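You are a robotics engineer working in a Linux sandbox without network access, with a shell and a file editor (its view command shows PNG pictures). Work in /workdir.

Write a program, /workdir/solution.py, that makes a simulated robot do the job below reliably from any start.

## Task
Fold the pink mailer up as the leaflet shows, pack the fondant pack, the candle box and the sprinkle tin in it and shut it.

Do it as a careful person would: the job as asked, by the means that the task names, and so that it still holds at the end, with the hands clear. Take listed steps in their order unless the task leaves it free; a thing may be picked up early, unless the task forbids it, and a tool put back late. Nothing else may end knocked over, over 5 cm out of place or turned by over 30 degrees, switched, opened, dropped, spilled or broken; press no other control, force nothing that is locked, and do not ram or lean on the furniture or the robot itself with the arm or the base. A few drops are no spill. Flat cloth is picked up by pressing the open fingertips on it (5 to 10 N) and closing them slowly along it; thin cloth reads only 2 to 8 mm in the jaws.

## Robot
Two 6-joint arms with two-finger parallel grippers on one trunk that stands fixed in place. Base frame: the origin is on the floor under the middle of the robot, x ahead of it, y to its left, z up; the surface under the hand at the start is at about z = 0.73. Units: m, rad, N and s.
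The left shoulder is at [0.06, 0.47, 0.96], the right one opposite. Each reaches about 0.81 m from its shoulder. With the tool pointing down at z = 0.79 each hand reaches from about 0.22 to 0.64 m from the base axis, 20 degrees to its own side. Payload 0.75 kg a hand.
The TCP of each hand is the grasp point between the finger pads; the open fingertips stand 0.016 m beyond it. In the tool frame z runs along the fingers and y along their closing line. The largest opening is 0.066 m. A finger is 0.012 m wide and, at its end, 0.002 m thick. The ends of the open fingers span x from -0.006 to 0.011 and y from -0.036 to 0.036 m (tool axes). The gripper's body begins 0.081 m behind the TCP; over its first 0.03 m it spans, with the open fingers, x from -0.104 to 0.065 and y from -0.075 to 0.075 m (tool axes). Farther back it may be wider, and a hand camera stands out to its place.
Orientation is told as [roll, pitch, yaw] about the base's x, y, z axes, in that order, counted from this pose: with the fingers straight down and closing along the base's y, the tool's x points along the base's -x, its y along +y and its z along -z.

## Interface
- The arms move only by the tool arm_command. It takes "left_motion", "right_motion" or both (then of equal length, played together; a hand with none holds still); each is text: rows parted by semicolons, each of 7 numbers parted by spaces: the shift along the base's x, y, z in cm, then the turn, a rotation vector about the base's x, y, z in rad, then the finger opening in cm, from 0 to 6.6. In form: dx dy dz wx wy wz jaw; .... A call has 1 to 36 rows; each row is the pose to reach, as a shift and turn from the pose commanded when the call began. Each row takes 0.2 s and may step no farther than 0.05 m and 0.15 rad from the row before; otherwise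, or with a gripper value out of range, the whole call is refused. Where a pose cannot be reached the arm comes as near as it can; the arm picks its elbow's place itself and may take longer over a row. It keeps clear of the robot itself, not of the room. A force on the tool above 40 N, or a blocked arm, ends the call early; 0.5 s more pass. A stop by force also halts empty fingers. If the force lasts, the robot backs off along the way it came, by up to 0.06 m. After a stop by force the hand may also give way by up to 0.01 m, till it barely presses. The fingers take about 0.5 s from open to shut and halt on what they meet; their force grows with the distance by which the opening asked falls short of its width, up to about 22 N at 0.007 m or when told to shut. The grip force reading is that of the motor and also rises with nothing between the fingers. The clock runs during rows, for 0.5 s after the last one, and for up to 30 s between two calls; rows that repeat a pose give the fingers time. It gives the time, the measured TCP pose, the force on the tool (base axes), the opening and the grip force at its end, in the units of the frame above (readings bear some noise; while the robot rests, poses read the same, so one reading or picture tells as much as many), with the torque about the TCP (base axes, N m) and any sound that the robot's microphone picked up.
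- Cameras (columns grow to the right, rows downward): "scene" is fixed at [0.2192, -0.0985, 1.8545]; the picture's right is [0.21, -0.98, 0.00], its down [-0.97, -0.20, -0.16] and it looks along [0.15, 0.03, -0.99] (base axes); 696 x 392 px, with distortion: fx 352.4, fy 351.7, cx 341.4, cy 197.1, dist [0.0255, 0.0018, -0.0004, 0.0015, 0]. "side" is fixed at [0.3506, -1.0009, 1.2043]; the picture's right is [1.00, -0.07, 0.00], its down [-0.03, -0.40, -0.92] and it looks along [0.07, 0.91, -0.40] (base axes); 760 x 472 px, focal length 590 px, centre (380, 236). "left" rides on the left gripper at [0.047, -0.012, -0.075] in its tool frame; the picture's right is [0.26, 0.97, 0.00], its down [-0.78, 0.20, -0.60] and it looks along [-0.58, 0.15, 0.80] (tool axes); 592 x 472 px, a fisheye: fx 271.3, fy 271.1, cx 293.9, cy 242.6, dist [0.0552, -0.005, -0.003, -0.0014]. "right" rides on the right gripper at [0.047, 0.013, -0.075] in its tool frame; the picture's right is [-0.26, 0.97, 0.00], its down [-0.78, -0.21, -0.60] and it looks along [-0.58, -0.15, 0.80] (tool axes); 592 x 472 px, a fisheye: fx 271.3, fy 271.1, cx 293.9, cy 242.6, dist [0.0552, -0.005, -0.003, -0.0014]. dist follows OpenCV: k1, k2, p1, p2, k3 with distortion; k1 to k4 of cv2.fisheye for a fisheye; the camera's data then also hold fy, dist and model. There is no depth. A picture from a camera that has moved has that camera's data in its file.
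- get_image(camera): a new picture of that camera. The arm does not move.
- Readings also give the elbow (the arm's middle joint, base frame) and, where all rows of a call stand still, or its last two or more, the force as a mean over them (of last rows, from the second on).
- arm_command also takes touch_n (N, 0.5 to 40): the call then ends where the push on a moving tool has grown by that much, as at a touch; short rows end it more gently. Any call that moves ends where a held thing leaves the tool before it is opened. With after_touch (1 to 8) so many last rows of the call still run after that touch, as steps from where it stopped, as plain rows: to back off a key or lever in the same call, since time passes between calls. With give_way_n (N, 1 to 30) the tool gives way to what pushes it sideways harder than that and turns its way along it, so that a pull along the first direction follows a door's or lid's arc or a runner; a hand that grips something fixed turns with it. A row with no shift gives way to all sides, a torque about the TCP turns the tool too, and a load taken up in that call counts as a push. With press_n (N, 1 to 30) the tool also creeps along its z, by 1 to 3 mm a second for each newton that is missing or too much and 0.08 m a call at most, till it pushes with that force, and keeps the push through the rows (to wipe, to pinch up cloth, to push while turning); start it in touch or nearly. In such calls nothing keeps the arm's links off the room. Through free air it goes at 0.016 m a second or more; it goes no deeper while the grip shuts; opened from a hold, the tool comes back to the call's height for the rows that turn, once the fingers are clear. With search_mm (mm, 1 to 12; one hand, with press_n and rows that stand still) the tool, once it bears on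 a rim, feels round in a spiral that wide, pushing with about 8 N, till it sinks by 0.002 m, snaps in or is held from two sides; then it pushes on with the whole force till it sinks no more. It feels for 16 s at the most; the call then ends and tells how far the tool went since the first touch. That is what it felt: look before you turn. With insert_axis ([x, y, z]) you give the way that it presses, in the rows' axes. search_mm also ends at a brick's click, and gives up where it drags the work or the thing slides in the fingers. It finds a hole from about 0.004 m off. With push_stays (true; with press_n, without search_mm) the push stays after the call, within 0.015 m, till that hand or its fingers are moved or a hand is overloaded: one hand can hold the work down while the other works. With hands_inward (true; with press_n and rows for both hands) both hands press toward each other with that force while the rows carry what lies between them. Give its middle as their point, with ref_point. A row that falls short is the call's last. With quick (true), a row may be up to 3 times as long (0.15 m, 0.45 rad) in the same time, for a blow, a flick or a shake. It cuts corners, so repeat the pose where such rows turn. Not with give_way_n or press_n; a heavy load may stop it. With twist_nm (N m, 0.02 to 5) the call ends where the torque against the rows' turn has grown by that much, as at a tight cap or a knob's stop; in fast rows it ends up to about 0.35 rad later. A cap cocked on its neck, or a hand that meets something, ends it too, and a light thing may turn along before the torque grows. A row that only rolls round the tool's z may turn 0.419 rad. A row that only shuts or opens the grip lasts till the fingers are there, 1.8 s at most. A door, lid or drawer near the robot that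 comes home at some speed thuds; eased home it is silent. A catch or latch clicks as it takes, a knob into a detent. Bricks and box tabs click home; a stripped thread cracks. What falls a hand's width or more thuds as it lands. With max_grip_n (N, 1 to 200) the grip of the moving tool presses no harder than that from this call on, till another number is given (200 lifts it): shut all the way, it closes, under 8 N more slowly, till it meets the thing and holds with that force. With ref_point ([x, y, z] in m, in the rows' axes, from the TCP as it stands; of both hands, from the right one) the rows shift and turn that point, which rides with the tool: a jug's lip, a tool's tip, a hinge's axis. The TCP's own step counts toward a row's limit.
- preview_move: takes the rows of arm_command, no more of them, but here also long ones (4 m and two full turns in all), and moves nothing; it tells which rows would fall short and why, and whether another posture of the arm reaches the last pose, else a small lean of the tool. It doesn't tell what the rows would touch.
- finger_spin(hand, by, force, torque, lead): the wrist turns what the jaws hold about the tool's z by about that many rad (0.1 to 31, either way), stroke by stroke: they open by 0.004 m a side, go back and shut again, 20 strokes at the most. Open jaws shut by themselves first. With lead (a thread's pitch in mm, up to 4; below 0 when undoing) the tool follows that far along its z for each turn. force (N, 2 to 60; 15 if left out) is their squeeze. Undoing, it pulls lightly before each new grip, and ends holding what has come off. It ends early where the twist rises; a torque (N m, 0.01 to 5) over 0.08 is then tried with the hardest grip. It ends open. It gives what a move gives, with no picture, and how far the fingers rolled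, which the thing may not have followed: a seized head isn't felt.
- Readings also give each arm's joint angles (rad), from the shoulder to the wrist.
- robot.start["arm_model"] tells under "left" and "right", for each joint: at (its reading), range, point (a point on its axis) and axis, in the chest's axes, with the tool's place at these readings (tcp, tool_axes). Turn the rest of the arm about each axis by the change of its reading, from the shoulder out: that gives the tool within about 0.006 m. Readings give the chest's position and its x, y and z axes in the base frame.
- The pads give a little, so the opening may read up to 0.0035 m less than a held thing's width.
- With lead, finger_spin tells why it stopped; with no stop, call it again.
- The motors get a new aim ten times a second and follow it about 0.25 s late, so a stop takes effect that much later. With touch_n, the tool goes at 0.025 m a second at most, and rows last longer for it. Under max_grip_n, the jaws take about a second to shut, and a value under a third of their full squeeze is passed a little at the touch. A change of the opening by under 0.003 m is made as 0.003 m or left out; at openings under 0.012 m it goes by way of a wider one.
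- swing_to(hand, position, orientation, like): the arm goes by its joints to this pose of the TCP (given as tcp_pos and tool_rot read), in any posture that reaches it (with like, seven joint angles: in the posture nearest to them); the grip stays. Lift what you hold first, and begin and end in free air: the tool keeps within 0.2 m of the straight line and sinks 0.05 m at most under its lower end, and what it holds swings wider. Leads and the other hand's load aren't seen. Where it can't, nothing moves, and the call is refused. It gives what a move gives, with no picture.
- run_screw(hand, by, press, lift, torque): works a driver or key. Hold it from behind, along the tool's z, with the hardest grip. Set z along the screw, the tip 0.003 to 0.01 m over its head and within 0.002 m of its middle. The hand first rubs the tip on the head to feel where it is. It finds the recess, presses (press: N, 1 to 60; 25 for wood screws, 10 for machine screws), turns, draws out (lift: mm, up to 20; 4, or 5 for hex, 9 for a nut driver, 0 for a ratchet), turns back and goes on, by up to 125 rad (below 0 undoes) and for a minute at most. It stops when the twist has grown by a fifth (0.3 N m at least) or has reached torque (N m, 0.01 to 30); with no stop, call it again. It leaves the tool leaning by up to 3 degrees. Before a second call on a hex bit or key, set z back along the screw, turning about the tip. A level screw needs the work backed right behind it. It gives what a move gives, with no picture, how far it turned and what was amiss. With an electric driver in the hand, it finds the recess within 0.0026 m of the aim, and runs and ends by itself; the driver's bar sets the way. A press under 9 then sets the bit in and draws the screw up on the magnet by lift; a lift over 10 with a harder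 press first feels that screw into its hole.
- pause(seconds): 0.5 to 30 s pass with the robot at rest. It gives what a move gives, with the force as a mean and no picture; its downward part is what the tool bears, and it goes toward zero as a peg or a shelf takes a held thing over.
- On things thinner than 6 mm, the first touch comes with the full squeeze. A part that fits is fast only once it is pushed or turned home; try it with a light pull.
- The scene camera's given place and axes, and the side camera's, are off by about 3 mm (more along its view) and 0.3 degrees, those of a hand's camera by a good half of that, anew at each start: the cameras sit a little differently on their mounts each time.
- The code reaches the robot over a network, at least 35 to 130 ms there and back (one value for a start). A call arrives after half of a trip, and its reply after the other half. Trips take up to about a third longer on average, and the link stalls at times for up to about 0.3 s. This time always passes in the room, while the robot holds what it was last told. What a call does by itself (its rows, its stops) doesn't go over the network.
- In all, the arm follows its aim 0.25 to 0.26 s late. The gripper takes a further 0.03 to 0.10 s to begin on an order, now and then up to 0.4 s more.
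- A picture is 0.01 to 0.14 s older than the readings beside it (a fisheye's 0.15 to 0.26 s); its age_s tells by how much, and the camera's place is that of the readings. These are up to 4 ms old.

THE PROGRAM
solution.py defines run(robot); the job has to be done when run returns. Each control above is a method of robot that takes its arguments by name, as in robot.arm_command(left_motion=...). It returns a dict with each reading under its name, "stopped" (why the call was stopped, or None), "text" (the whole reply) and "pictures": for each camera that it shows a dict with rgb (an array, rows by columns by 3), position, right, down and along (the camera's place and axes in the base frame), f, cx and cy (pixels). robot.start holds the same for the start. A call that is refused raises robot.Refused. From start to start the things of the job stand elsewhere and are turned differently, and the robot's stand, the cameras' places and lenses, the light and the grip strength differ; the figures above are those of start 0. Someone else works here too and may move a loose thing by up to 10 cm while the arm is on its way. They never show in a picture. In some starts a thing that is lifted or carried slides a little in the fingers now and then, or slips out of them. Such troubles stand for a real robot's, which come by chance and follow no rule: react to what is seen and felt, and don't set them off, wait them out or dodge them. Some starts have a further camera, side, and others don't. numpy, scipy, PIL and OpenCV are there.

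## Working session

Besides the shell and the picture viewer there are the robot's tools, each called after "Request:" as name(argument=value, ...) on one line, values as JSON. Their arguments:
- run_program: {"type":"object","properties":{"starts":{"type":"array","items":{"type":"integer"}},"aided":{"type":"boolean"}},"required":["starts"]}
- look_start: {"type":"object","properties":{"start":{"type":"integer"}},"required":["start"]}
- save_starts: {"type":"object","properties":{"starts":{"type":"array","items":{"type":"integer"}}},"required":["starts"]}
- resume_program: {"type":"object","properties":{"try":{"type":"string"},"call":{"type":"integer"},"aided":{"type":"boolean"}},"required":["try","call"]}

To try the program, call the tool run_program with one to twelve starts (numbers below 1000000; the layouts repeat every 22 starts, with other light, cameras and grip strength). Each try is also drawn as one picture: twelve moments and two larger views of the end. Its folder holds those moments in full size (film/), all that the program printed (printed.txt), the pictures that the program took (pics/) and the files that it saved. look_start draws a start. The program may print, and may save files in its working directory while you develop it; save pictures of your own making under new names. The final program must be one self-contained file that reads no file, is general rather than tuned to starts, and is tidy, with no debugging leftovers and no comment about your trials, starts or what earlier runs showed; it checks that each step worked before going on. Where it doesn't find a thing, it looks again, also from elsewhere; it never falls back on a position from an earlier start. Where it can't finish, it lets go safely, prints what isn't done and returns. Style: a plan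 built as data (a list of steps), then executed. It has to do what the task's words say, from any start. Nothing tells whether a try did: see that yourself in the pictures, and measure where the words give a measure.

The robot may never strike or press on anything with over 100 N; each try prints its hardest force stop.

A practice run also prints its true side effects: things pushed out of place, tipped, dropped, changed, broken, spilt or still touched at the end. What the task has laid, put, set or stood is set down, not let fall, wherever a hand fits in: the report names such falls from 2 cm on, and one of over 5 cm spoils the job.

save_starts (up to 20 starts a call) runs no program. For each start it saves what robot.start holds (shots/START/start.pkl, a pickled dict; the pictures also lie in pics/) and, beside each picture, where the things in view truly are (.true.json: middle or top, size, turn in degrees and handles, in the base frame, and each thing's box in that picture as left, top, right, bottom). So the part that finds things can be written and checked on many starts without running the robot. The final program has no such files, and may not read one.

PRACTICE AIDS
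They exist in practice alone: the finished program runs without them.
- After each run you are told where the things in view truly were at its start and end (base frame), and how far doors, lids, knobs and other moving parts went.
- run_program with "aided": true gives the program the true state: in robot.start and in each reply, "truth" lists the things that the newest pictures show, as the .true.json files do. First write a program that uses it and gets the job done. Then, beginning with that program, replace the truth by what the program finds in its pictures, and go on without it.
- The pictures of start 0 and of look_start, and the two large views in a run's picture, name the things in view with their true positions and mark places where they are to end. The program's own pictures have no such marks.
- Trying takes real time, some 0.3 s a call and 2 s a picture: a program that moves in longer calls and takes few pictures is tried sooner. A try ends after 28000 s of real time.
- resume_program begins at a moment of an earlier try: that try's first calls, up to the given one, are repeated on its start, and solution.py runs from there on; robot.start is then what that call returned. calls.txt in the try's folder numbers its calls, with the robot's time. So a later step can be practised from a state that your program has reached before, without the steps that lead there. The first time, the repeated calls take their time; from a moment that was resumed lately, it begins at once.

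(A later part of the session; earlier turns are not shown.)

```bash
cd /workdir && cat src/p3.py
```

```text
# ---------------------------------------------------------------- moving

Pose = namedtuple('Pose', 'tip rot jaw push')


def pose(point, wrist, eye, jaw=0.0, push=ZERO, finger=None):
    """A hand's pose. With finger, the fingertip on that side is at the point, otherwise the middle of both."""
    rot = tool_axes(wrist, eye)
    if finger is not None:
        point = point - rot[:, 1] * np.sign(rot[:, 1] @ finger) * jaw / 2
    return Pose(point, rot, jaw, push)


def between(a, b, count):
    """So many poses from just after a up to b."""
    rotation = to_rotvec(b.rot @ a.rot.T)
    return [Pose(a.tip + f * (b.tip - a.tip), from_rotvec(f * rotation) @ a.rot, a.jaw + f * (b.jaw - a.jaw),
                 a.push + f * (b.push - a.push)) for f in np.arange(1, count + 1) / count]


def moved(p, by):
    return p._replace(tip=p.tip + by)


def apart(a, b):
    return np.linalg.norm(b.tip - a.tip), np.linalg.norm(to_rotvec(b.rot @ a.rot.T))


def other(hand):
    return HANDS[1 - HANDS.index(hand)]


def block(middle, half, yaw=0.0):
    """The planes (normal, offset) round an upright box."""
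    normals = np.tile(np.vstack([np.eye(3), -np.eye(3)]) @ turn(W, yaw).T, (2, 1))
    return np.c_[normals, normals @ middle + np.tile(half, 4)]


class Arm:
    """One arm. It is led in true places; its orders make up for the joints' offsets, sag, friction and softness."""
    STIFFNESS = vec(75, 185, 210, 80, 120, 20)

    def __init__(self, name, start, tracker):
        self.name, self.tracker = name, tracker
        self.chain = Chain(start['arm_model'][name], np.array(start['chest position']))
        self.read(start)
        self.jaw, self.slack = self.gap, np.zeros((2, 6))
        self.load = np.zeros((0, 4))            # what it holds, as balls in the tool frame
        self.rest_on_readings()

    def read(self, reply):
        self.tcp = np.array(reply[self.name + '_tcp_pos'])
        self.rot = Rotation.from_euler('xyz', reply[self.name + '_tool_rot']).as_matrix() @ DOWN
        self.q = self.chain.inverse(self.tcp, self.rot, np.array(reply[self.name + '_joint angles'])[Chain.JOINTS], 1e-3, 2)
        self.gap, self.squeeze = reply[self.name + '_finger_gap'], reply[self.name + '_finger_force']
        self.force = np.array(reply[self.name + '_ft_force'])  # DEV

    def rest_on_readings(self):
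        self.order = Pose(self.tcp, self.rot, self.jaw, ZERO)
        self.aim, self.push = self.q.copy(), ZERO
        self.heading = np.zeros(6)

    @property
    def offsets(self):
        return self.tracker.x[self.tracker.offsets[self.name]]

    def pose_at(self, q):
        tcp, rot = self.chain.forward(q + self.offsets)
        return Pose(tcp + rot @ TIP, rot, self.jaw, self.push)

    def next_order(self, goal):
        q = self.chain.inverse(goal.tip - goal.rot @ TIP, goal.rot, self.aim + self.offsets) - self.offsets
        self.heading = np.clip(self.heading + (q - self.aim) / 0.0015, -1, 1)
        self.aim, self.jaw, self.push = q, goal.jaw, goal.push
        points = self.chain.joints(q)[2]
        reach = np.linalg.norm((points[4] - points[1])[:2])
        friction = (vec(.0055, .003 + .022 * reach, .0065, .002, .002, .002) + self.slack[1]) * self.heading
        sag = vec(0, -.04 * reach, -.008, 0, 0, 0) + self.slack[0]
        load = self.chain.jacobian(q)[2].T @ np.r_[goal.push, np.cross(goal.rot @ TIP, goal.push)] / self.STIFFNESS
        return Pose(*self.chain.forward(q + friction + sag + load), goal.jaw, ZERO)

    def learn(self, gain):
        """Puts what the free arm is off its aim down to sag and friction, half each."""
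        miss = gain / 2 * np.clip(self.aim - self.q, -0.012, 0.012) * (abs(self.heading) > 0.9)
        self.slack = np.clip(self.slack + (miss, miss * self.heading), -0.012, 0.012)


class Room:
    """What one arm has to keep clear of. The arms are taken as balls, all else as convex blocks."""
    FINGER = np.array([(.004, .003, .011, .007), (.005, .006, -.002, .01), (.006, .009, -.018, .014), (.005, .012, -.038, .02),
                       (.003, .012, -.062, .027)])
    BODY = np.array([(0, y, -.096, .03) for y in (-.055, -.02, .02, .055)] + [
        (.044, 0, -.082, .034), (-.05, 0, -.105, .033), (-.082, 0, -.105, .033), (0, 0, -.14, .045), (0, 0, -.19, .045)])
    FIXED = [block((0.5, 0, 0.6), (1, 1.5, TABLE - 0.6)), block((0, 0, 0.8), (0.18, 0.6, 0.035)),
             block((0.06, 0.47, 0.9), (0.08, 0.08, 0.08)), block((0.06, -0.47, 0.9), (0.08, 0.08, 0.08)),
             block((0.9, 0, 0.7), (0.22, 1, 0.3))]

    def __init__(self, rig, hand, jaw):
        self.arm, self.jaw, mate = rig.arms[hand], jaw, rig.arms[other(hand)]
        self.mate = self.balls(mate, mate.q + mate.offsets, mate.gap)
        rots, shifts, _ = BLANK.place(rig.tracker.x)
        normals = BLANK.planes[..., :3] @ rots.transpose(0, 2, 1)
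        panels = np.dstack([normals, BLANK.planes[..., 3] + np.einsum('pij,pj->pi', normals, shifts)])
        self.blocks = np.array([*panels, *self.FIXED, *rig.obstacles])

    def balls(self, arm, q, jaw):
        tcp, rot, joints, _ = arm.chain.joints(q)
        finger = self.FINGER + (0, jaw / 2, 0, 0)
        hand = np.vstack([finger, finger * (1, -1, 1, 1), self.BODY, arm.load])
        forearm = np.c_[np.linspace(joints[2], joints[4], 8), [0.04] * 8]
        return np.vstack([np.c_[hand[:, :3] @ rot.T + tcp, hand[:, 3]], forearm])

    def clearance(self, q):
        balls = self.balls(self.arm, q, self.jaw)
        blocks = (self.blocks[..., :3] @ balls[:, :3].T - self.blocks[..., 3:]).max(1)
        mate = np.linalg.norm(self.mate[:, None, :3] - balls[:, :3], axis=2) - self.mate[:, 3:]
        return (np.vstack([blocks, mate]) - balls[:, 3]).min()

    def ease(self, p):
        """How far (about in m) a pose is from the arm's limits and from the plate between the arms."""
        chain = self.arm.chain
        q = chain.posture(p.tip - p.rot @ TIP, p.rot)
        if q is None:
            return -1
        joints, balls, plate = chain.joints(q)[2], self.balls(self.arm, q, p.jaw), self.FIXED[1]
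        return min(0.6 - np.linalg.norm(joints[4] - joints[1]), 0.2 * np.min(abs(chain.limits.T - q)), 0.1 * abs(q[4]),
                   np.min((plate[:, :3] @ balls[:, :3].T - plate[:, 3:]).max(0) - balls[:, 3]))

    def route(self, start, goal):
        """A short chain of postures with free ways between them."""
        def free(a, b):
            return all(self.clearance(q) > need for q in np.linspace(a, b, 2 + int(abs(b - a).max() / 0.03))[1:-1])

        need = min(0.025, self.clearance(start), self.clearance(goal)) - 0.003
        if free(start, goal):
            return [start, goal]
        chance = np.random.default_rng(0)
        spread = vec(.5, .5, .5, .3, .4, .3) * chance.random((600, 1))
        stops = start + (goal - start) * chance.random((600, 1)) + spread * chance.standard_normal((600, 6))
        low, high = self.arm.chain.limits.T
        stops = [q for q in stops if np.all((q > low + 0.1) & (q < high - 0.1)) and q[4] > 0.3 and self.clearance(q) > 0.03]
        stops.sort(key=lambda q: np.linalg.norm(q - start) + np.linalg.norm(q - goal))
        firsts, lasts = [], []
        for q in stops:
            from_start, to_goal = free(start, q), free(q, goal)
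            if from_start and to_goal:
                return [start, q, goal]
            for a, b in [(q, b) for b in lasts[:8] if from_start] + [(a, q) for a in firsts[:8] if to_goal]:
                if free(a, b):
                    return [start, a, b, goal]
            firsts, lasts = firsts + [q] * from_start, lasts + [q] * to_goal
        raise Failed('no free way for the arm')


class Rig:
    """The robot, with the tracker that keeps its hands and the blank in one frame."""

    def __init__(self, robot):
        self.robot, self.tracker, self.obstacles, self.clicks = robot, Tracker(), [], 0
        self.arms = {hand: Arm(hand, robot.start, self.tracker) for hand in HANDS}

    def call(self, control, **arguments):
        reply = getattr(self.robot, control)(**arguments)
        if 'left_tcp_pos' in reply:
            for arm in self.arms.values():
                arm.read(reply)
            self.clicks += sum(line.count('click') for line in reply['text'].splitlines() if line.startswith('heard'))
        return reply

    def view(self, camera):
        return View(camera, self.call('get_image', camera=camera)['pictures'][camera], self.arms.get(camera))

    def where(self, hand):
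        return self.arms[hand].pose_at(self.arms[hand].q)

    def goal(self, hand):
        return self.arms[hand].pose_at(self.arms[hand].aim)

    def move(self, hand, goals, pace=0.04, stay=0, free=False, **options):
        """Goes through the poses, by pace metres a row. A move through free air also trims the arm's bias."""
        arm, last, orders = self.arms[hand], self.goal(hand), []
        order = arm.order
        for goal in goals:
            shift, angle = apart(last, goal)
            rows = max(shift / pace, angle / 0.13, np.linalg.norm(goal.push - last.push) / 3, 0.5)
            for step in between(last, goal, math.ceil(rows)):
                previous, order = order, arm.next_order(step)
                shift, angle = apart(previous, order)
                orders += between(previous, order, math.ceil(max(shift / 0.049, angle / 0.148, 0.5)))
            last = goal
        orders += [order] * stay
        while orders:
            rows = []
            while orders and len(rows) < 36 and apart(arm.order, orders[0])[1] < 2.6:
                order = orders.pop(0)
                rows.append(np.r_[100 * (order.tip - arm.order.tip), to_rotvec(order.rot @ arm.order.rot.T),
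                                  np.clip(100 * order.jaw, 0, 6.6)])
            motion = ';'.join(' '.join('%.4f' % value for value in row) for row in rows)
            reply = self.call('arm_command', **{hand + '_motion': motion}, **options)
            arm.order = order
            if reply['stopped'] or 'out of reach' in reply['text']:
                arm.rest_on_readings()
                raise Failed('the %s arm stopped short (%s)' % (hand, reply['stopped'] or 'out of reach'))
        if free:
            arm.learn(0.5)
        self.tracker.arm_moved(hand)

    def trim(self, hand, tolerance=0.0015):
        """Takes out what the tip, standing free, is still off its goal."""
        arm, goal = self.arms[hand], self.goal(hand)
        for _ in range(4):
            if apart(self.where(hand), goal)[0] > tolerance:
                arm.learn(0.5)
                arm.aim = arm.q.copy()
                self.move(hand, [goal], stay=1)

    def travel(self, hand, goal):
        """Goes through free air to a pose, round whatever is in the way."""
        arm = self.arms[hand]
        q = arm.chain.posture(goal.tip - goal.rot @ TIP, goal.rot)
        if q is None:
            raise Failed('the %s arm cannot reach %s' % (hand, goal.tip.round(2)))
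        stops = Room(self, hand, max(arm.jaw, goal.jaw)).route(arm.aim + arm.offsets, q)
        path = []
        for a, b in zip(stops, stops[1:]):
            leg = [arm.pose_at(q - arm.offsets)._replace(jaw=goal.jaw, push=ZERO) for q in np.linspace(a, b, 2 + int(abs(b - a).max() / 0.11))]
            if a[4] * b[4] < 0:                 # the wrist passes through straight, which only a swing does smoothly
                self.move(hand, path)
                arm.aim, path, leg = b - arm.offsets, [], leg[-1:] * 2
                self.swing(hand, arm.next_order(leg[0]._replace(jaw=arm.jaw)), arm.aim)
            path += leg[1:]
        self.move(hand, path, stay=2, free=True)

    def swing(self, hand, order, like):
        self.call('swing_to', hand=hand, position=list(order.tip), like=list(np.insert(like, 2, 0)),
                  orientation=list(Rotation.from_matrix(order.rot @ DOWN).as_euler('xyz')))
        self.arms[hand].order = order

    def easiest(self, choices):
        """Of pairs of a hand and a pose, the first that is easy for the arm, or else the least hard."""
        eases = [min(Room(self, hand, p.jaw).ease(p), 0.04) for hand, p in choices]
        return choices[int(np.argmax(eases))]

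    def anchor(self, hand, lift=0.01):
        """Makes the arm's commanded pose a known one."""
        arm = self.arms[hand]
        order = Pose(arm.tcp + lift * W, arm.rot, arm.jaw, ZERO)
        self.swing(hand, order, arm.q)
        arm.rest_on_readings()
        arm.order = order
```

```bash
cd /workdir && sed -n 1,330p src/p4.py
```

```text
# ---------------------------------------------------------------- the job

SIDES = {'left': 1, 'right': -1}
ENDS = {'back': 1, 'front': -1}
PARKED = {'left': pose(vec(0.27, 0.22, 0.93), W, -U, OPEN), 'right': pose(vec(0.27, -0.5, 0.93), W, -U, OPEN)}
LOOKOUTS = [pose(vec(x, y, 1.0), W, -U, OPEN) for x, y in ((0.33, 0.22), (0.33, 0.05), (0.42, 0.3), (0.28, -0.02))]
EAR_STROKES = {         # the hand's azimuth, tilt and roll, the tip's height and its gap to the ear, at 0, 60 and 148 degrees
    'right back ear': ((11, 0, -11), (52, 55, 62), (225, 212, 176), (0.02, 0.022, 0.027), (0.007, 0.003, 0.004)),
    'left back ear': ((8, 11, -14), (54, 51, 60), (220, 207, 182), (0.013, 0.017, 0.024), (0.008, 0.003, 0.005)),
    'right front ear': ((8, 8, 0), (40, 40, 42), (25, 10, -5), (0.015, 0.022, 0.028), (0.007, 0.003, 0.004)),
    'left front ear': ((8, 8, 0), (40, 40, 42), (25, 10, -5), (0.015, 0.022, 0.028), (0.007, 0.003, 0.004))}
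SWIVELS = {             # the edge to push, the way to push it and the point that the blank then turns about
    'left': (vec(0.27, -0.078, 0), V, vec(-0.044, 0, 0)), 'right': (vec(0.056, -0.215, 0), -U, vec(0.06, 0.105, 0))}
PACKING_LEAN = 26


def ramp(x, *knots):
    """Linear interpolation through (x, value) knots."""
    return np.interp(x, *zip(*knots))


def require(condition, trouble):
    if not condition:
        raise Failed(trouble)


class Job:
    """What the robot can do to the mailer and the goods. Poses are in the mailer's frame; a place is x, y and yaw."""

    def __init__(self, robot):
        self.rig = Rig(robot)
        self.tracker = self.rig.tracker
        self.holding = None                     # the hold that keeps the mailer still
        self.board = None
        self.goods = {}                         # where each good was last seen
        self.packed = {}                        # the middle of each packed good's top

    @property
    def place(self):
        return self.tracker.x[[0, 1, 3]]

    def placed(self, p, place=None):
        x, y, yaw = self.place if place is None else place
        rot = turn(W, yaw)
        return Pose(vec(x, y, TABLE) + rot @ p.tip, rot @ p.rot, p.jaw, rot @ p.push)

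    def local(self, p):
        x, y, yaw = self.place
        rot = turn(W, -yaw)
        return Pose(rot @ (p.tip - vec(x, y, TABLE)), rot @ p.rot, p.jaw, rot @ p.push)

    def spot(self, panel, u, v, w=0.0, folds=None):
        """Where a point of the flat blank is with the creases as they are, or as given."""
        x = self.tracker.x.copy()
        x[:6] = 0, 0, HALF, 0, 0, 0
        for name, degrees in (folds or {}).items():
            x[BLANK.index[name]] = degrees * DEG
        rots, shifts, _ = BLANK.place(x)
        k = BLANK.names.index(panel)
        return rots[k] @ vec(u, v, w) + shifts[k]

    def go(self, hand, *poses, **options):
        self.rig.move(hand, [self.placed(p) for p in poses], **options)

    def travel(self, hand, *poses):
        for p in poses:
            self.rig.travel(hand, self.placed(p))

    def shift(self, hand, by, **options):
        """Lets off any push and moves by so much."""
        p = self.local(self.rig.goal(hand))._replace(push=ZERO)
        self.go(hand, p, moved(p, by), **options)

    def park(self, *hands):
        for hand in hands:
            if apart(self.rig.goal(hand), PARKED[hand])[0] > 0.02:
                self.rig.travel(hand, PARKED[hand])

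    def wait(self, seconds):
        self.rig.call('pause', seconds=seconds)

    def withdraw(self):
        """Lets go of everything and takes both hands away, from wherever they are."""
        for hand in sorted(HANDS, key=lambda hand: self.holding is not None and hand == self.holding.hand):
            arm = self.rig.arms[hand]
            arm.rest_on_readings()
            self.rig.anchor(hand, 0.002)
            p = self.rig.goal(hand)._replace(jaw=min(arm.gap + 0.012 * (arm.squeeze > 3 and arm.gap > 0.001), OPEN))
            if p.tip[2] < 0.92:
                self.rig.move(hand, [p, p, moved(p, 0.025 * W - 0.055 * p.rot[:, 2])], pace=0.015, max_grip_n=200)
            arm.load = arm.load[:0]
        self.holding = None
        self.park('left', 'right')

    # ------------------------------------------------------------ looking

    def find_mailer(self):
        """Finds the mailer afresh, with the hands parked."""
        views = [self.rig.view(camera) for camera in ('scene', *HANDS)]
        for lookout in (None, *LOOKOUTS):
            if lookout:
                self.rig.travel('left', lookout)
                views[:2] = self.rig.view('scene'), self.rig.view('left')
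            self.tracker.search(views[0])
            fit = self.tracker.update(views[0])
            if fit.hits > max(40, fit.misses):
                self.tracker.update(*views[1:])
                return
        raise Failed('the mailer is not to be seen')

    def look(self, *cameras):
        """Takes in new pictures, unless they fit badly. Then a mailer that nobody holds is sought anew."""
        def search():
            self.tracker.search(scene)
            self.tracker.update(scene)

        views, before, state = [self.rig.view(camera) for camera in cameras], self.place, (self.tracker.x, self.tracker.cov)
        fit = self.tracker.update(*views)
        if fit.hits < fit.misses:
            self.tracker.x, self.tracker.cov = state
            if not self.holding:
                scene = self.rig.view('scene')
                self.tracker.choose([scene, *views], [lambda: None, search])
                require(np.all(abs(self.place - before) < (0.02, 0.02, 8 * DEG)), 'the mailer has been moved')
        return fit

    def measure(self, panel, low, high, cameras=('right', 'left', 'scene')):
        """Looks how far a crease is bent, which may be anything between low and high."""
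        views = [self.rig.view(camera) for camera in cameras]
        self.tracker.choose(views, [partial(self.tracker.expect, panel, degrees, 6) for degrees in np.arange(low, high + 1, 11)])
        return self.tracker.angle(panel)

    def support(self, x, y):
        """The height of what a good rests on at a point outside the mailer."""
        if self.board is None:
            return TABLE + BOARD[2]
        offset = turn(W, -self.board[2])[:2, :2] @ (vec(x, y) - self.board[:2])
        return TABLE + BOARD[2] * np.all(abs(offset) < BOARD[:2])

    def sight(self, view, name):
        place = self.tracker.sight(view, GOODS[name], TABLE + BOARD[2] + GOODS_HEIGHT)
        return None if place is None else self.tracker.sight(view, GOODS[name], self.support(*place[:2]) + GOODS_HEIGHT)

    def find_goods(self, *names):
        missing = list(names)
        for lookout in (None, *LOOKOUTS):
            if lookout:
                self.rig.travel('left', lookout)
            for camera in ('scene', 'left', 'right'):
                view = self.rig.view(camera)
                seen = {name: self.sight(view, name) for name in missing}
                self.goods.update({name: place for name, place in seen.items() if place is not None})
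                missing = [name for name in missing if seen[name] is None]
                if not missing:
                    return self.note_obstacles()
        raise Failed('the %s is not to be seen' % missing[0])

    def note_obstacles(self):
        self.rig.obstacles = [block(vec(x, y, TABLE), (GOODS[name].length / 2, GOODS[name].width / 2, 0.026), yaw)
                              for name, (x, y, yaw) in self.goods.items() if name not in self.packed]

    def survey(self):
        """Finds the mailer, the goods and the board that they lie on in a row."""
        for hand in HANDS:
            self.tracker.calibrate(self.rig.view(hand))
        self.find_mailer()
        self.find_goods(*GOODS)
        row = np.array(list(self.goods.values()))[:, :2]
        across = np.linalg.svd(row - row.mean(0))[2][1]
        self.board = vec(*row.mean(0), math.atan2(across[1], across[0]))

    # ------------------------------------------------------------ holding the mailer

    def press_on(self, hand, point, wrist, eye, jaw, force):
        """Pins the mailer to the table under the fingertips."""
        touch = pose(point + 0.005 * math.sqrt(1 - wrist[2] ** 2) * W, wrist, eye, jaw)
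        self.travel(hand, moved(touch, 0.05 * (W + wrist)))
        self.look(hand)
        self.go(hand, moved(touch, 0.014 * W), free=True, stay=1)
        self.go(hand, touch, touch._replace(push=-force * W), pace=0.008, stay=1)
        self.tracker.loosen(0.002, 0.7)

    def let_go(self, hand):
        self.shift(hand, 0.05 * (W - self.local(self.rig.goal(hand)).rot[:, 2]))

    def hold_flap(self, hand, u, v, tilt):
        towards = turn(W, 15 * DEG - self.place[2] / 2) @ V
        self.press_on(hand, vec(u, v, 2 * HALF), lean(towards, tilt), towards, 0.05, 18)

    def hold_finished_wall(self, hand):
        self.press_on(hand, vec(-0.024, -0.082, 0.072), lean(-V, 36), -V, 0.036, 15)

    def hold_ridge(self, hand):
        """Leans on the side wall next to the hand, from outside, so that the lid and its flaps pass."""
        out = SIDES[hand] * V
        self.press_on(hand, vec(-0.018, 0.0885 * out[1], 0.0745), lean(out, 66), W, 0.05, 16)

    def hold_back_wall(self, hand):
        """Pinches the back wall by its left corner, sets it upright and presses it to the table."""
        grip = pose(vec(0.058, 0.078, 0.066), lean(V, 78), -W)
        beside = moved(grip, (self.spot('back', 0.11, 0)[0] - 0.058) * U)._replace(jaw=0.06)
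        self.travel(hand, moved(beside, 0.08 * V + 0.03 * W))
        self.look(hand)
        self.go(hand, beside, pace=0.02, stay=1, free=True)
        self.go(hand, grip._replace(jaw=0.012), grip, pace=0.004, stay=3)
        self.go(hand, grip._replace(push=-7 * W), stay=1)
        self.tracker.expect('back', 89, 4)
        self.tracker.loosen(0.004, 3)

    def let_go_of_back_wall(self, hand):
        grip = self.local(self.rig.goal(hand))._replace(push=ZERO)
        self.go(hand, grip, grip._replace(jaw=0.04), stay=2)
        self.shift(hand, 0.08 * V + 0.03 * W, pace=0.02)

    # ------------------------------------------------------------ moving the mailer

    def slide(self, path, force, place):
        """Slides the right hand's fingertips along a level path, pressing down, which should bring the blank to a place."""
        self.rig.move('right', path, pace=0.008, stay=1, press_n=force, insert_axis=[0, 0, -1])
        self.tracker.x[[0, 1, 3]] = place
        self.let_go('right')
        self.rig.anchor('right')
        self.park('right')
        self.find_mailer()

    def drag(self, x, y):
        """Drags the blank under the fingertips, without turning it."""
        place, u = vec(x, y, self.place[2]), 0.095 if self.tracker.angle('back') < 5 else -0.02
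        self.press_on('right', vec(u, 0, 2 * HALF), lean(-U, 10), U, 0.03, 4)
        held, way = self.rig.goal('right'), np.r_[place[:2] - self.place[:2], 0]
        self.slide([moved(held, f * way)._replace(push=held.push + 3 * unit(way)) for f in np.linspace(0, 1, 9)], 6, place)

    def swivel(self, yaw):
        """Turns the flat blank by pushing one of its edges along the table."""
        def swung(point, angle):
            return pivot + turn(W, angle) @ (point - pivot)

        by = yaw - self.place[2]
        edge, way, pivot = SWIVELS['left' if by > 0 else 'right']
        eye = turn(W, -self.place[2]) @ -U
        self.press_on('right', edge - 0.016 * way, W, eye, 0, 2)
        path = [self.placed(pose(swung(edge - 0.004 * way, angle), W, eye, 0, -2 * W)) for angle in np.linspace(0, by, 9)]
        self.slide(path, 2, vec(*self.placed(pose(swung(ZERO, by), W, eye)).tip[:2], yaw))

    def carry(self, place):
        """Slides the box to a place by its front wall."""
        def path(grip):
            return [self.placed(moved(grip, lift * W), start + f * (place - start)) for f in np.linspace(0, 1, 13)]

        def roll(grip):
            q = chain.posture(path(grip)[0].tip - path(grip)[0].rot @ TIP, path(grip)[0].rot)
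            rolls = []
            for p in path(grip) if q is not None else ():
                q = chain.inverse(p.tip - p.rot @ TIP, p.rot, q)
                rolls.append(abs(q[5]))
            return max(rolls, default=np.inf)

        start, chain = self.place, self.rig.arms['right'].chain
        lift = 0.006 if self.tracker.angle('right outer') > 80 else 0.003
        grip = min((pose(self.spot('front', -0.107, 0.025), lean(-U, 5), eye) for eye in (V, -V)), key=roll)
        self.travel('right', moved(grip, 0.06 * W)._replace(jaw=0.03))
        self.look('right')
        self.go('right', grip._replace(jaw=0.03), stay=1, free=True)
        self.go('right', grip, stay=2)
        self.rig.move('right', path(grip), pace=0.015, stay=2)
        self.tracker.x[[0, 1, 3]] = place
        self.tracker.loosen(0.006, 4)
        self.tracker.expect('front', 86, 3)
        self.go('right', grip, grip._replace(jaw=0.03), stay=2)
        self.shift('right', 0.08 * W, stay=1)
        self.look('right', 'scene')

    # ------------------------------------------------------------ front and back wall

    def raise_edge(self, panel, u, v, aside, at, push, to):
        """Raises a panel by pushing one fingertip against its edge, towards the crease, and rising with it.

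        The finger comes down by aside from the edge. at(point, degrees) is its pose, push(degrees) its force.
        """
        def step(degrees, share=1.0, lift=0.0):
            edge = self.spot(panel, u, v, -HALF, {panel: degrees})
            inward = unit(np.cross(np.cross(hinge - edge, axis), -axis))
            p = at(edge, degrees)
            force = share * push(degrees) * inward + lift * np.cross(inward, axis)
            return self.tag(p._replace(tip=p.tip + depth * p.rot[:, 2], push=force), **{panel: degrees})

        _, hinge, axis, _ = BLANK.panels[panel]
        now = max(self.tracker.angle(panel), 0)
        depth = np.clip(self.spot(panel, u, v, -HALF)[2], 0, 0.007)
        met = step(now, 0)
        start, beside = moved(met, aside), moved(met, -0.003 * unit(step(now).push * (1, 1, 0)))
        self.travel('right', moved(start, 0.07 * W))
        self.look('right')
        self.go('right', moved(start, (0.012 + depth) * W), free=True, stay=2)
        self.look('right')
        if depth < 0.007:
            self.go('right', start, start._replace(push=-7 * W), pace=0.004, stay=2)
            self.tracker.touch(self.rig.arms['right'], TIP + (at(ZERO, now).tip @ -met.rot), TABLE)
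        self.go('right', moved(start, 0.006 * W), moved(beside, 0.006 * W), pace=0.004, stay=1, free=True)
        self.rig.trim('right')
        self.go('right', beside._replace(push=-3 * W * (depth < 0.007)), pace=0.002, stay=2)
        self.go('right', step(now, 0.5, -1), pace=0.002, stay=1)
        self.go('right', step(now), stay=2)
        self.go('right', *(step(now + 5 * k, 1, k) for k in (1, 2, 3)), pace=0.0015)
        self.go('right', *(step(d, 1, 3) for d in np.linspace(now + 20, to, 6)), pace=0.003)
        self.wait(6)
        self.go('right', step(0.8 * to, 0.8, 2), step(0.67 * to, 0.6, 1), step(0.55 * to, 0.3), pace=0.004)
        self.shift('right', 0.25 * aside + 0.03 * W, pace=0.01)
        self.tracker.loosen(0.005, 1.5)

    def lift_back_wall(self):
        """Lifts the wall by the top edge of its ear, from the gap between the ear and the wing."""
        def at(point, degrees):
            tilt, jaw = ramp(degrees, (25, 10), (65, -8)), ramp(degrees, (25, OPEN), (65, 0.045))
            return pose(point, lean(outward, tilt), np.cross(outward, W), jaw, finger=outward)

        outward = turn(W, -8 * DEG) @ U
        self.raise_edge('back', 0.1295, 0.103, vec(0.006, 0.013, 0), at, lambda d: ramp(d, (15, 15), (45, 10), (75, 6)), 62)
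        self.tracker.loosen(0, 0, ('lid', 'left wing', 'left back ear'), 4)
        self.shift('right', vec(-0.01, -0.06, 0.06), stay=2)
        require(self.measure('back', 3, 36) > 18, 'the back wall slipped off the finger')

    def crease_back_wall(self):
        """Folds the wall, by its lid, far enough over that it springs back to upright."""
        def at(degrees, clear=0.0):
            folds = {'back': degrees, 'lid': 0, 'tuck': 0}
            if degrees <= 105:
                point = self.spot('tuck', 0.314, 0.02, 0, folds) + vec(0.011 + clear, 0, -0.02)
```

```bash
cd /workdir && sed -n 331,642p src/p4.py
```

```text
            else:
                point = self.spot('tuck', ramp(degrees, (108, 0.294), (128, 0.19), (140, 0.16)), 0.02, -0.005 - clear, folds)
            wrist = unit(lean(-U - V, ramp(degrees, (35, 27), (80, 0))) + ramp(degrees, (95, 0), (125, 0.35), (160, 0)) * U)
            return self.tag(pose(point, wrist, -U, 0, (clear == 0) * ramp(degrees, (120, 0), (140, -3)) * W), back=degrees)

        now = self.tracker.angle('back') + 0.7 * self.tracker.angle('lid')
        first = at(now, 0.02)
        self.travel('right', moved(first, 0.05 * W))
        self.go('right', first, *(at(d) for d in np.linspace(now, 141, 20)), pace=0.02)
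        self.wait(8)
        self.go('right', *(at(d, 0.015) for d in np.linspace(141, 72, 12)), pace=0.03)
        self.tracker.loosen(0.003, 1.5, ('lid', 'tuck'), 4)
        self.shift('right', 0.05 * W, stay=1)
        require(self.measure('back', 20, 90) > 66, 'the back wall does not stand')

    def lift_front_wall(self):
        def at(point, degrees):
            return pose(point, lean(-U, ramp(degrees, (20, 7), (80, 12))), V, ramp(degrees, (25, OPEN), (70, 0.02)), finger=-U)

        self.raise_edge('front', -0.132, 0.075, -0.007 * U, at, lambda d: ramp(d, (15, 13), (45, 9), (75, 6)), 80)
        self.shift('right', vec(0.01, -0.06, 0.03), stay=2)
        require(self.measure('front', 3, 50) > 30, 'the front wall slipped off the finger')

    def crease_front_wall(self):
        def at(degrees, clear=0.0):
            if degrees <= 100:
                point = self.spot('front', -0.132, 0.035, 0, {'front': degrees}) + vec(-0.008 - clear, 0, -0.013)
            else:
                point = self.spot('front', -0.119, 0.035, -0.004 - clear, {'front': degrees})
            push = (clear == 0) * ramp(degrees, (120, 0), (140, -3)) * W
            return self.tag(pose(point, lean(-U, ramp(degrees, (60, 3), (130, 26))), -V, 0, push), front=degrees)

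        now = self.tracker.angle('front')
        first = at(now, 0.008)
        self.travel('right', first._replace(tip=first.tip * (1, 1, 0) + 0.12 * W))
        self.look('right')
        self.go('right', first, *(at(d) for d in np.linspace(now, 146, 11)), pace=0.012)
        self.wait(8)
        self.go('right', *(at(d, 0.008) for d in np.linspace(146, 80, 6)), pace=0.012)
        self.tracker.loosen(0.003, 1.5)
        self.shift('right', 0.07 * W, stay=1)
        require(self.measure('front', 40, 95) > 75, 'the front wall does not stand')

    # ------------------------------------------------------------ ears and side walls

    def crease_ear(self, side, end):
        """Pushes an ear round, far enough that it springs back to square."""
        def at(degrees, clear=0.0):
            azimuth, tilt, roll, height, gap = (np.interp(degrees, (0, 60, 148), row) for row in EAR_STROKES[ear])
            out = turn(W, -s * t * azimuth * DEG) @ (s * V)
            folds = {ear: degrees, end: wall + loose * (clear == 0) * ramp(degrees, (0, 0), (25, 5), (70, 2), (148, -14))}
            point, beyond = (self.spot(ear, t * (0.059 + height), s * 0.135, w, folds) for w in (-HALF - gap - clear, 1))
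            eye = turn(lean(out, tilt), -s * roll * DEG) @ np.cross(out, s * W)
            return self.tag(pose(point, lean(out, tilt), eye, 0, (clear == 0) * 2.5 * unit(beyond - point)), **folds)

        s, t, ear, wall = SIDES[side], ENDS[end], '%s %s ear' % (side, end), self.tracker.angle(end)
        now, loose = self.tracker.angle(ear), side == 'right' and wall > 68
        start = at(now, 0.012)
        self.travel('right', moved(start, -0.05 * start.rot[:, 2]))
        self.look('right')
        self.go('right', start, *(at(d) for d in np.linspace(now, 152, 12)), pace=0.01)
        self.wait(8)
        wall -= 14 * loose
        self.go('right', *(at(d, 0.006) for d in np.linspace(152, 70, 6)), pace=0.012)
        self.tracker.expect(end, wall, 2 + 4 * loose)
        self.tracker.loosen(0.003, 1.5, ('lid', side + ' wing'), 3)
        self.shift('right', -0.06 * at(70).rot[:, 2], stay=2)
        require(self.measure(ear, 5, 104) > 80, 'the %s is not folded in' % ear)

    def lift_inner_wall(self, side):
        def at(point, degrees):
            return pose(point, lean(out, ramp(degrees, (20, 7), (80, 15))), U, ramp(degrees, (25, OPEN), (70, 0.02)), finger=out)

        out, inner = SIDES[side] * V, side + ' inner'
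        self.raise_edge(inner, -0.005, 0.2445 * out[1], 0.007 * out, at, lambda d: ramp(d, (15, 10), (45, 7), (75, 5)), 50)
        self.tracker.loosen(0, 0, (side + ' top', side + ' outer'), 2)
        self.shift('right', 0.03 * out + 0.03 * W, stay=2)
        self.measure(inner, 3, 36)

    def raise_outer_wall(self, side):
        """Lifts the flap's far edge, gets under it and swings the whole flap up."""
        def at(degrees, clear=0.0):
            folds = {outer: degrees, inner: bent + 8 * (clear == 0)}
            slope = max(degrees + top + bent, 65)
            point = self.spot(inner, -0.01, 0.2445 * out[1], -HALF, folds) - 0.016 * lean(out, 90 - slope) + (0.002 + clear) * out
            point[2] = max(point[2], 0.005)
            return self.tag(pose(point, lean(out - 0.3 * U, ramp(degrees, (20, 44), (60, 30))), U), **folds)

        def edge_is_up():
            return self.spot(inner, 0, 0.2445 * out[1])[2] > 0.017

        out, outer, inner = SIDES[side] * V, side + ' outer', side + ' inner'
        if not edge_is_up():
            self.lift_inner_wall(side)
        require(edge_is_up(), 'the %s wall slipped off the finger' % inner)
        now, top, bent = (self.tracker.angle(side + panel) for panel in (' outer', ' top', ' inner'))
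        first = at(now, 0.015)
        self.travel('right', moved(first, 0.05 * W))
        self.look('right')
        self.go('right', first, free=True, stay=1)
        self.go('right', *(at(d) for d in np.linspace(now, 88, 10)), pace=0.01)
        self.wait(6)
        self.go('right', *(at(d, 0.008) for d in np.linspace(88, 45, 5)), pace=0.015)
        self.tracker.loosen(0.003, 1.5, (side + ' top', inner), 6)
        self.shift('right', 0.04 * out, stay=2)
        require(self.measure(outer, 2, 58) > 33, 'the %s wall did not come up' % outer)

    def on_inner_wall(self, side, angles, reach, tilt, jaw, push=ZERO, clear=0.0):
        """The pose with the inside fingertip so far down the inner wall, for the angles of its three creases."""
        out, folds = SIDES[side] * V, dict(zip((side + ' outer', side + ' top', side + ' inner'), angles))
        point = self.spot(side + ' inner', -0.018, (0.173 + reach) * out[1], -HALF - 0.002 - clear, folds)
        return self.tag(pose(point, lean(out, tilt), U, jaw, push[0] * out + push[1] * W, -out), **folds)

    def crease_wall_top(self, side):
        """Bends the stiff crease at the top of the outer wall, pressing just beyond it."""
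        def at(angles, push=ZERO, clear=0.0):
            return self.on_inner_wall(side, angles, 0.012, 30, 0, push, clear)

        now = vec(*(self.tracker.angle(side + panel) for panel in (' outer', ' top', ' inner')))
        first = at(now, clear=0.02)
        self.travel('right', moved(first, 0.02 * SIDES[side] * V))
        self.look('right')
        self.go('right', first, free=True, stay=1)
        self.rig.trim('right')
        self.go('right', *(at((d, now[1] + 5, now[2] + 5), (-1.5, 0)) for d in np.linspace(now[0], 89, 6)), pace=0.006)
        self.go('right', at((89, 20, 30), (-4, -3)), at((89, 45, 32), (-3, -6)), pace=0.002, stay=1)
        self.probe()
        self.go('right', at((88, 80, 34), (0, -9)), pace=0.002, stay=1)
        self.wait(8)
        self.go('right', at((88, 70, 30)), at((80, 50, 22), clear=0.004), at((50, 40, 20), clear=0.015), pace=0.005)
        self.tracker.expect(side + ' outer', 48, 6)
        self.tracker.expect(side + ' inner', 19, 3)
        self.tracker.loosen(0.003, 1.5)
        self.shift('right', 0.04 * SIDES[side] * V + 0.02 * W, stay=2)
        require(self.measure(side + ' top', 5, 60) > 30, 'the top of the %s wall is not bent' % side)

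    def roll_wall_over(self, side):
        """Pushes the inner wall over with one finger, squeezes it to the outer one and presses its tabs home."""
        def at(angles, tilt, jaw, clear=0.0):
            return self.on_inner_wall(side, angles, 0.057, tilt, jaw, ZERO, clear)

        out, clicks = SIDES[side] * V, self.rig.clicks
        now = vec(*(self.tracker.angle(side + panel) for panel in (' outer', ' top', ' inner')))
        first = at(now, 30, OPEN, clear=0.015)
        self.travel('right', moved(first, 0.02 * out))
        self.look('right')
        self.go('right', first, *(at((d, now[1] + 5, now[2] + 5), 30, OPEN) for d in np.linspace(now[0], 87, 4)), pace=0.012)
        pinch = pose(vec(-0.018, 0.09 * out[1], 0.017), W, U)
        self.go('right', at((87, 70, 25), 30, OPEN), at((87, 78, 42), 24, OPEN), at((88, 82, 55), 12, 0.053),
                moved(pinch, -0.014 * out - 0.002 * W)._replace(jaw=0.038), pace=0.006)
        self.go('right', moved(pinch, -0.006 * out)._replace(jaw=0.022), moved(pinch, 0.004 * W), stay=2, pace=0.002)
        self.probe()
        low = moved(pinch, -0.004 * W)
        self.go('right', pinch, low._replace(push=-16 * W), stay=3)
        self.probe()
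        self.go('right', low, low._replace(jaw=0.03), stay=3)
        self.shift('right', 0.1 * W, stay=1)
        self.tracker.loosen(0.003, 1.5)
        require(self.rig.clicks >= clicks + 2, 'the tabs of the %s wall did not click home' % side)
        for panel, degrees in ((' outer', 90), (' top', 86), (' inner', 94), (' front ear', 90), (' back ear', 90)):
            self.tracker.expect(side + panel, degrees, 1.5)
        self.tracker.expect('front', 88, 2)
        self.tracker.expect('back', 90, 1)

    # ------------------------------------------------------------ the goods

    def grips(self, name):
        """The ways to take a good by its long sides, with the hand leaning along it."""
        x, y, yaw = self.goods[name]
        tip = vec(x, y, self.support(x, y) + 0.007)
        for hand in HANDS:
            shoulder = self.rig.arms[hand].chain.points[1] - tip
            is_round = GOODS[name].length == GOODS[name].width
            for angle in math.atan2(shoulder[1], shoulder[0]) + vec(0, 0.6, -0.6) if is_round else (yaw, yaw + math.pi):
                yield hand, pose(tip, lean(turn(W, angle) @ U, PACKING_LEAN), W, OPEN)

    def pick(self, name):
        """Takes a good up. Gives the hand that holds it."""
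        rig, good = self.rig, GOODS[name]
        self.find_goods(name)
        for _ in range(5):
            hand, grip = rig.easiest(list(self.grips(name)))
            self.park(other(hand))
            rig.travel(hand, moved(grip, 0.055 * W - 0.01 * grip.rot[:, 2]))
            expected, seen = self.goods[name], self.sight(rig.view(hand), name)
            if seen is None:
                self.park(hand)
                self.find_goods(name)
                continue
            self.goods[name] = seen
            self.note_obstacles()
            if np.linalg.norm(seen[:2] - expected[:2]) < 0.012:
                break
        else:
            raise Failed('the %s does not stay where it is seen' % name)
        grip = min((p for h, p in self.grips(name) if h == hand), key=lambda p: apart(p, grip)[1])
        rig.move(hand, [moved(grip, 0.024 * W)], pace=0.015, stay=2, free=True)
        seen = self.sight(rig.view(hand), name)
        require(seen is None or np.linalg.norm(seen[:2] - grip.tip[:2]) < 0.007, 'the %s has been moved' % name)
        rig.move(hand, [grip], pace=0.008, stay=1)
        rig.move(hand, [grip._replace(jaw=0)], stay=6, max_grip_n=5)
        self.probe()
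        self.require_load(hand, name)
        along = grip.rot.T @ unit(grip.rot[:, 2] * (1, 1, 0))
        rig.arms[hand].load = np.array([(*(TIP + k * (good.length - 0.03) / 2 * along), 0.018) for k in (-1, 0, 1)])
        rig.move(hand, [moved(rig.goal(hand), 0.04 * W)], pace=0.015)
        self.require_load(hand, name)
        return hand

    def require_load(self, hand, name):
        require(abs(self.rig.arms[hand].gap - GOODS[name].width) < 0.008, 'the %s is not in the hand' % name)

    def pack(self, name, v, layer):
        """Sets a good down in the box, so far to the left and on so many others."""
        hand, good = self.pick(name), GOODS[name]
        down = pose(vec(0.006, v, 2 * HALF + layer * GOODS_HEIGHT + 0.007), lean(-U, PACKING_LEAN), W)
        above = moved(down, (0.1 - down.tip[2]) * W - 0.012 * U)
        self.travel(hand, above)
        self.require_load(hand, name)
        self.look(hand)
        self.go(hand, moved(down, 0.045 * W - 0.004 * U), moved(down, 0.012 * W), pace=0.015, stay=1, free=True)
        self.go(hand, down._replace(push=-1.5 * W), pace=0.004, stay=2)
        self.probe()
        free = down._replace(jaw=good.width + 0.006)
        self.go(hand, free, stay=3, max_grip_n=200)
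        self.rig.arms[hand].load = np.zeros((0, 4))
        self.go(hand, moved(free, 0.025 * W), above._replace(jaw=free.jaw), pace=0.015, stay=2)
        self.tracker.loosen(0.002, 1)
        self.look(hand)
        top = 2 * HALF + (layer + 1) * GOODS_HEIGHT
        seen = self.tracker.sight(self.rig.view(hand), good, TABLE + top)
        require(seen is not None, 'the %s does not show in the box' % name)
        self.packed[name] = self.local(pose(vec(*seen[:2], TABLE + top), W, U)).tip
        self.note_obstacles()

    # ------------------------------------------------------------ the lid

    def crease_tuck(self, hand):
        """Pinches the tuck flap by its side and swings it over."""
        def at(degrees, jaw=0.0, depth=0.018):
            point, beyond = (self.spot('tuck', 0.2467 + r, (0.078 - depth) * out[1], 0, {'tuck': degrees}) for r in (0.046, 1))
            return self.tag(pose(point, out, beyond - point, jaw), tuck=degrees)

        out, now = SIDES[hand] * V, self.tracker.angle('tuck')
        self.travel(hand, at(now, 0.03, -0.04))
        self.look(hand)
        self.go(hand, at(now, 0.03), pace=0.02, stay=1, free=True)
        self.go(hand, at(now), stay=2)
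        self.go(hand, *(at(d) for d in np.linspace(now, 140, 15)), pace=0.008)
        self.wait(8)
        self.go(hand, *(at(d) for d in np.linspace(140, 80, 7)), pace=0.012)
        self.go(hand, at(80, 0.025), stay=2)
        self.go(hand, at(80, 0.025, -0.05), pace=0.02, stay=1)
        self.tracker.loosen(0.003, 1.5, ('lid', hand + ' wing'), 4)
        require(self.measure('tuck', 3, 92) > 62, 'the tuck flap is not folded')

    def crease_wing(self, hand):
        """Pushes the wing next to the hand round, far enough that it springs back to square."""
        def at(degrees, clear=0.0):
            folds = {wing: degrees, 'lid': lid + (clear == 0) * ramp(degrees, (0, 0), (25, 5), (90, 0), (150, -5))}
            point, beyond = (self.spot(wing, 0.174, 0.127 * s, w, folds) for w in (-HALF - 0.003 - clear, 1))
            wrist = lean(turn(W, s * ramp(degrees, (0, -18), (60, 0), (150, 24)) * DEG) @ (s * V), 72)
            return self.tag(pose(point, wrist, W, 0, (clear == 0) * 2.5 * unit(beyond - point)), **folds)

        s, wing = SIDES[hand], hand + ' wing'
        now, lid = self.tracker.angle(wing), self.tracker.angle('lid')
        start, to = at(now, 0.012), 156 if now < 70 else 164
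        self.travel(hand, moved(start, -0.05 * start.rot[:, 2]))
        self.look(hand)
        self.go(hand, start, *(at(d) for d in np.linspace(now, to, 12)), pace=0.01)
        self.wait(8)
        self.go(hand, *(at(d, 0.006) for d in np.linspace(to, 75, 6)), pace=0.012)
        self.tracker.loosen(0.003, 1.5, ['lid'], 4)
        self.shift(hand, 0.05 * s * V, stay=2)
        require(self.measure(wing, 5, 105) > 87, 'the %s is not square' % wing)

    def shut_lid(self):
        """Brings the lid down under one finger, while the other bends the tuck flap in to pass the front wall."""
        def at(lid, tuck, behind, ahead, clear=0.0):
            folds = {'lid': lid, 'tuck': tuck}
            back = self.spot('lid', 0.2467 - behind, -0.03, -HALF - clear, folds)
            front = self.spot('tuck', 0.2467 + ahead, -0.03, -HALF - clear, folds)
            return self.tag(pose((back + front) / 2, np.cross(back - front, V), -V, np.linalg.norm(back - front)), **folds)

        def on_lid(lid, behind, push):
            point = self.spot('lid', 0.2467 - behind, -0.03, -HALF, {'lid': lid})
            return self.tag(pose(point, W, -V, OPEN, -push * W, U), lid=lid, tuck=ramp(lid, (60, 105), (90, 90)))

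        lid, tuck = self.tracker.angle('lid'), self.tracker.angle('tuck')
        first = at(lid, tuck, 0.022, 0.04, 0.007)
        self.travel('right', moved(first, -0.05 * first.rot[:, 2]))
        self.look('right')
        self.go('right', first, free=True, stay=1)
        self.rig.trim('right')
        self.go('right', *(at(ramp(f, (0, lid), (1, 48)), ramp(f, (.2, tuck), (.9, 119)), ramp(f, (.2, .022), (.9, .034)),
                              ramp(f, (.2, .04), (.9, .034))) for f in np.linspace(0, 1, 9)), pace=0.006, stay=1)
        self.probe()
        self.go('right', at(56, 119, 0.036, 0.033), at(68, 114, 0.038, 0.03), pace=0.004, stay=1)
        self.probe()
        self.go('right', on_lid(70, 0.038, 2), on_lid(80, 0.036, 3), on_lid(90, 0.035, 4), pace=0.004, stay=1)
        self.go('right', on_lid(90, 0.035, 12), stay=2)
        self.wait(6)
        self.shift('right', 0.13 * W, pace=0.015, stay=1)
        self.wait(3)
        self.tracker.expect('tuck', 88, 8)
        require(self.measure('lid', 35, 91) > 86, 'the lid does not stay shut')

    def probe(self):
        pass

    def tag(self, p, **folds):
        return p
```

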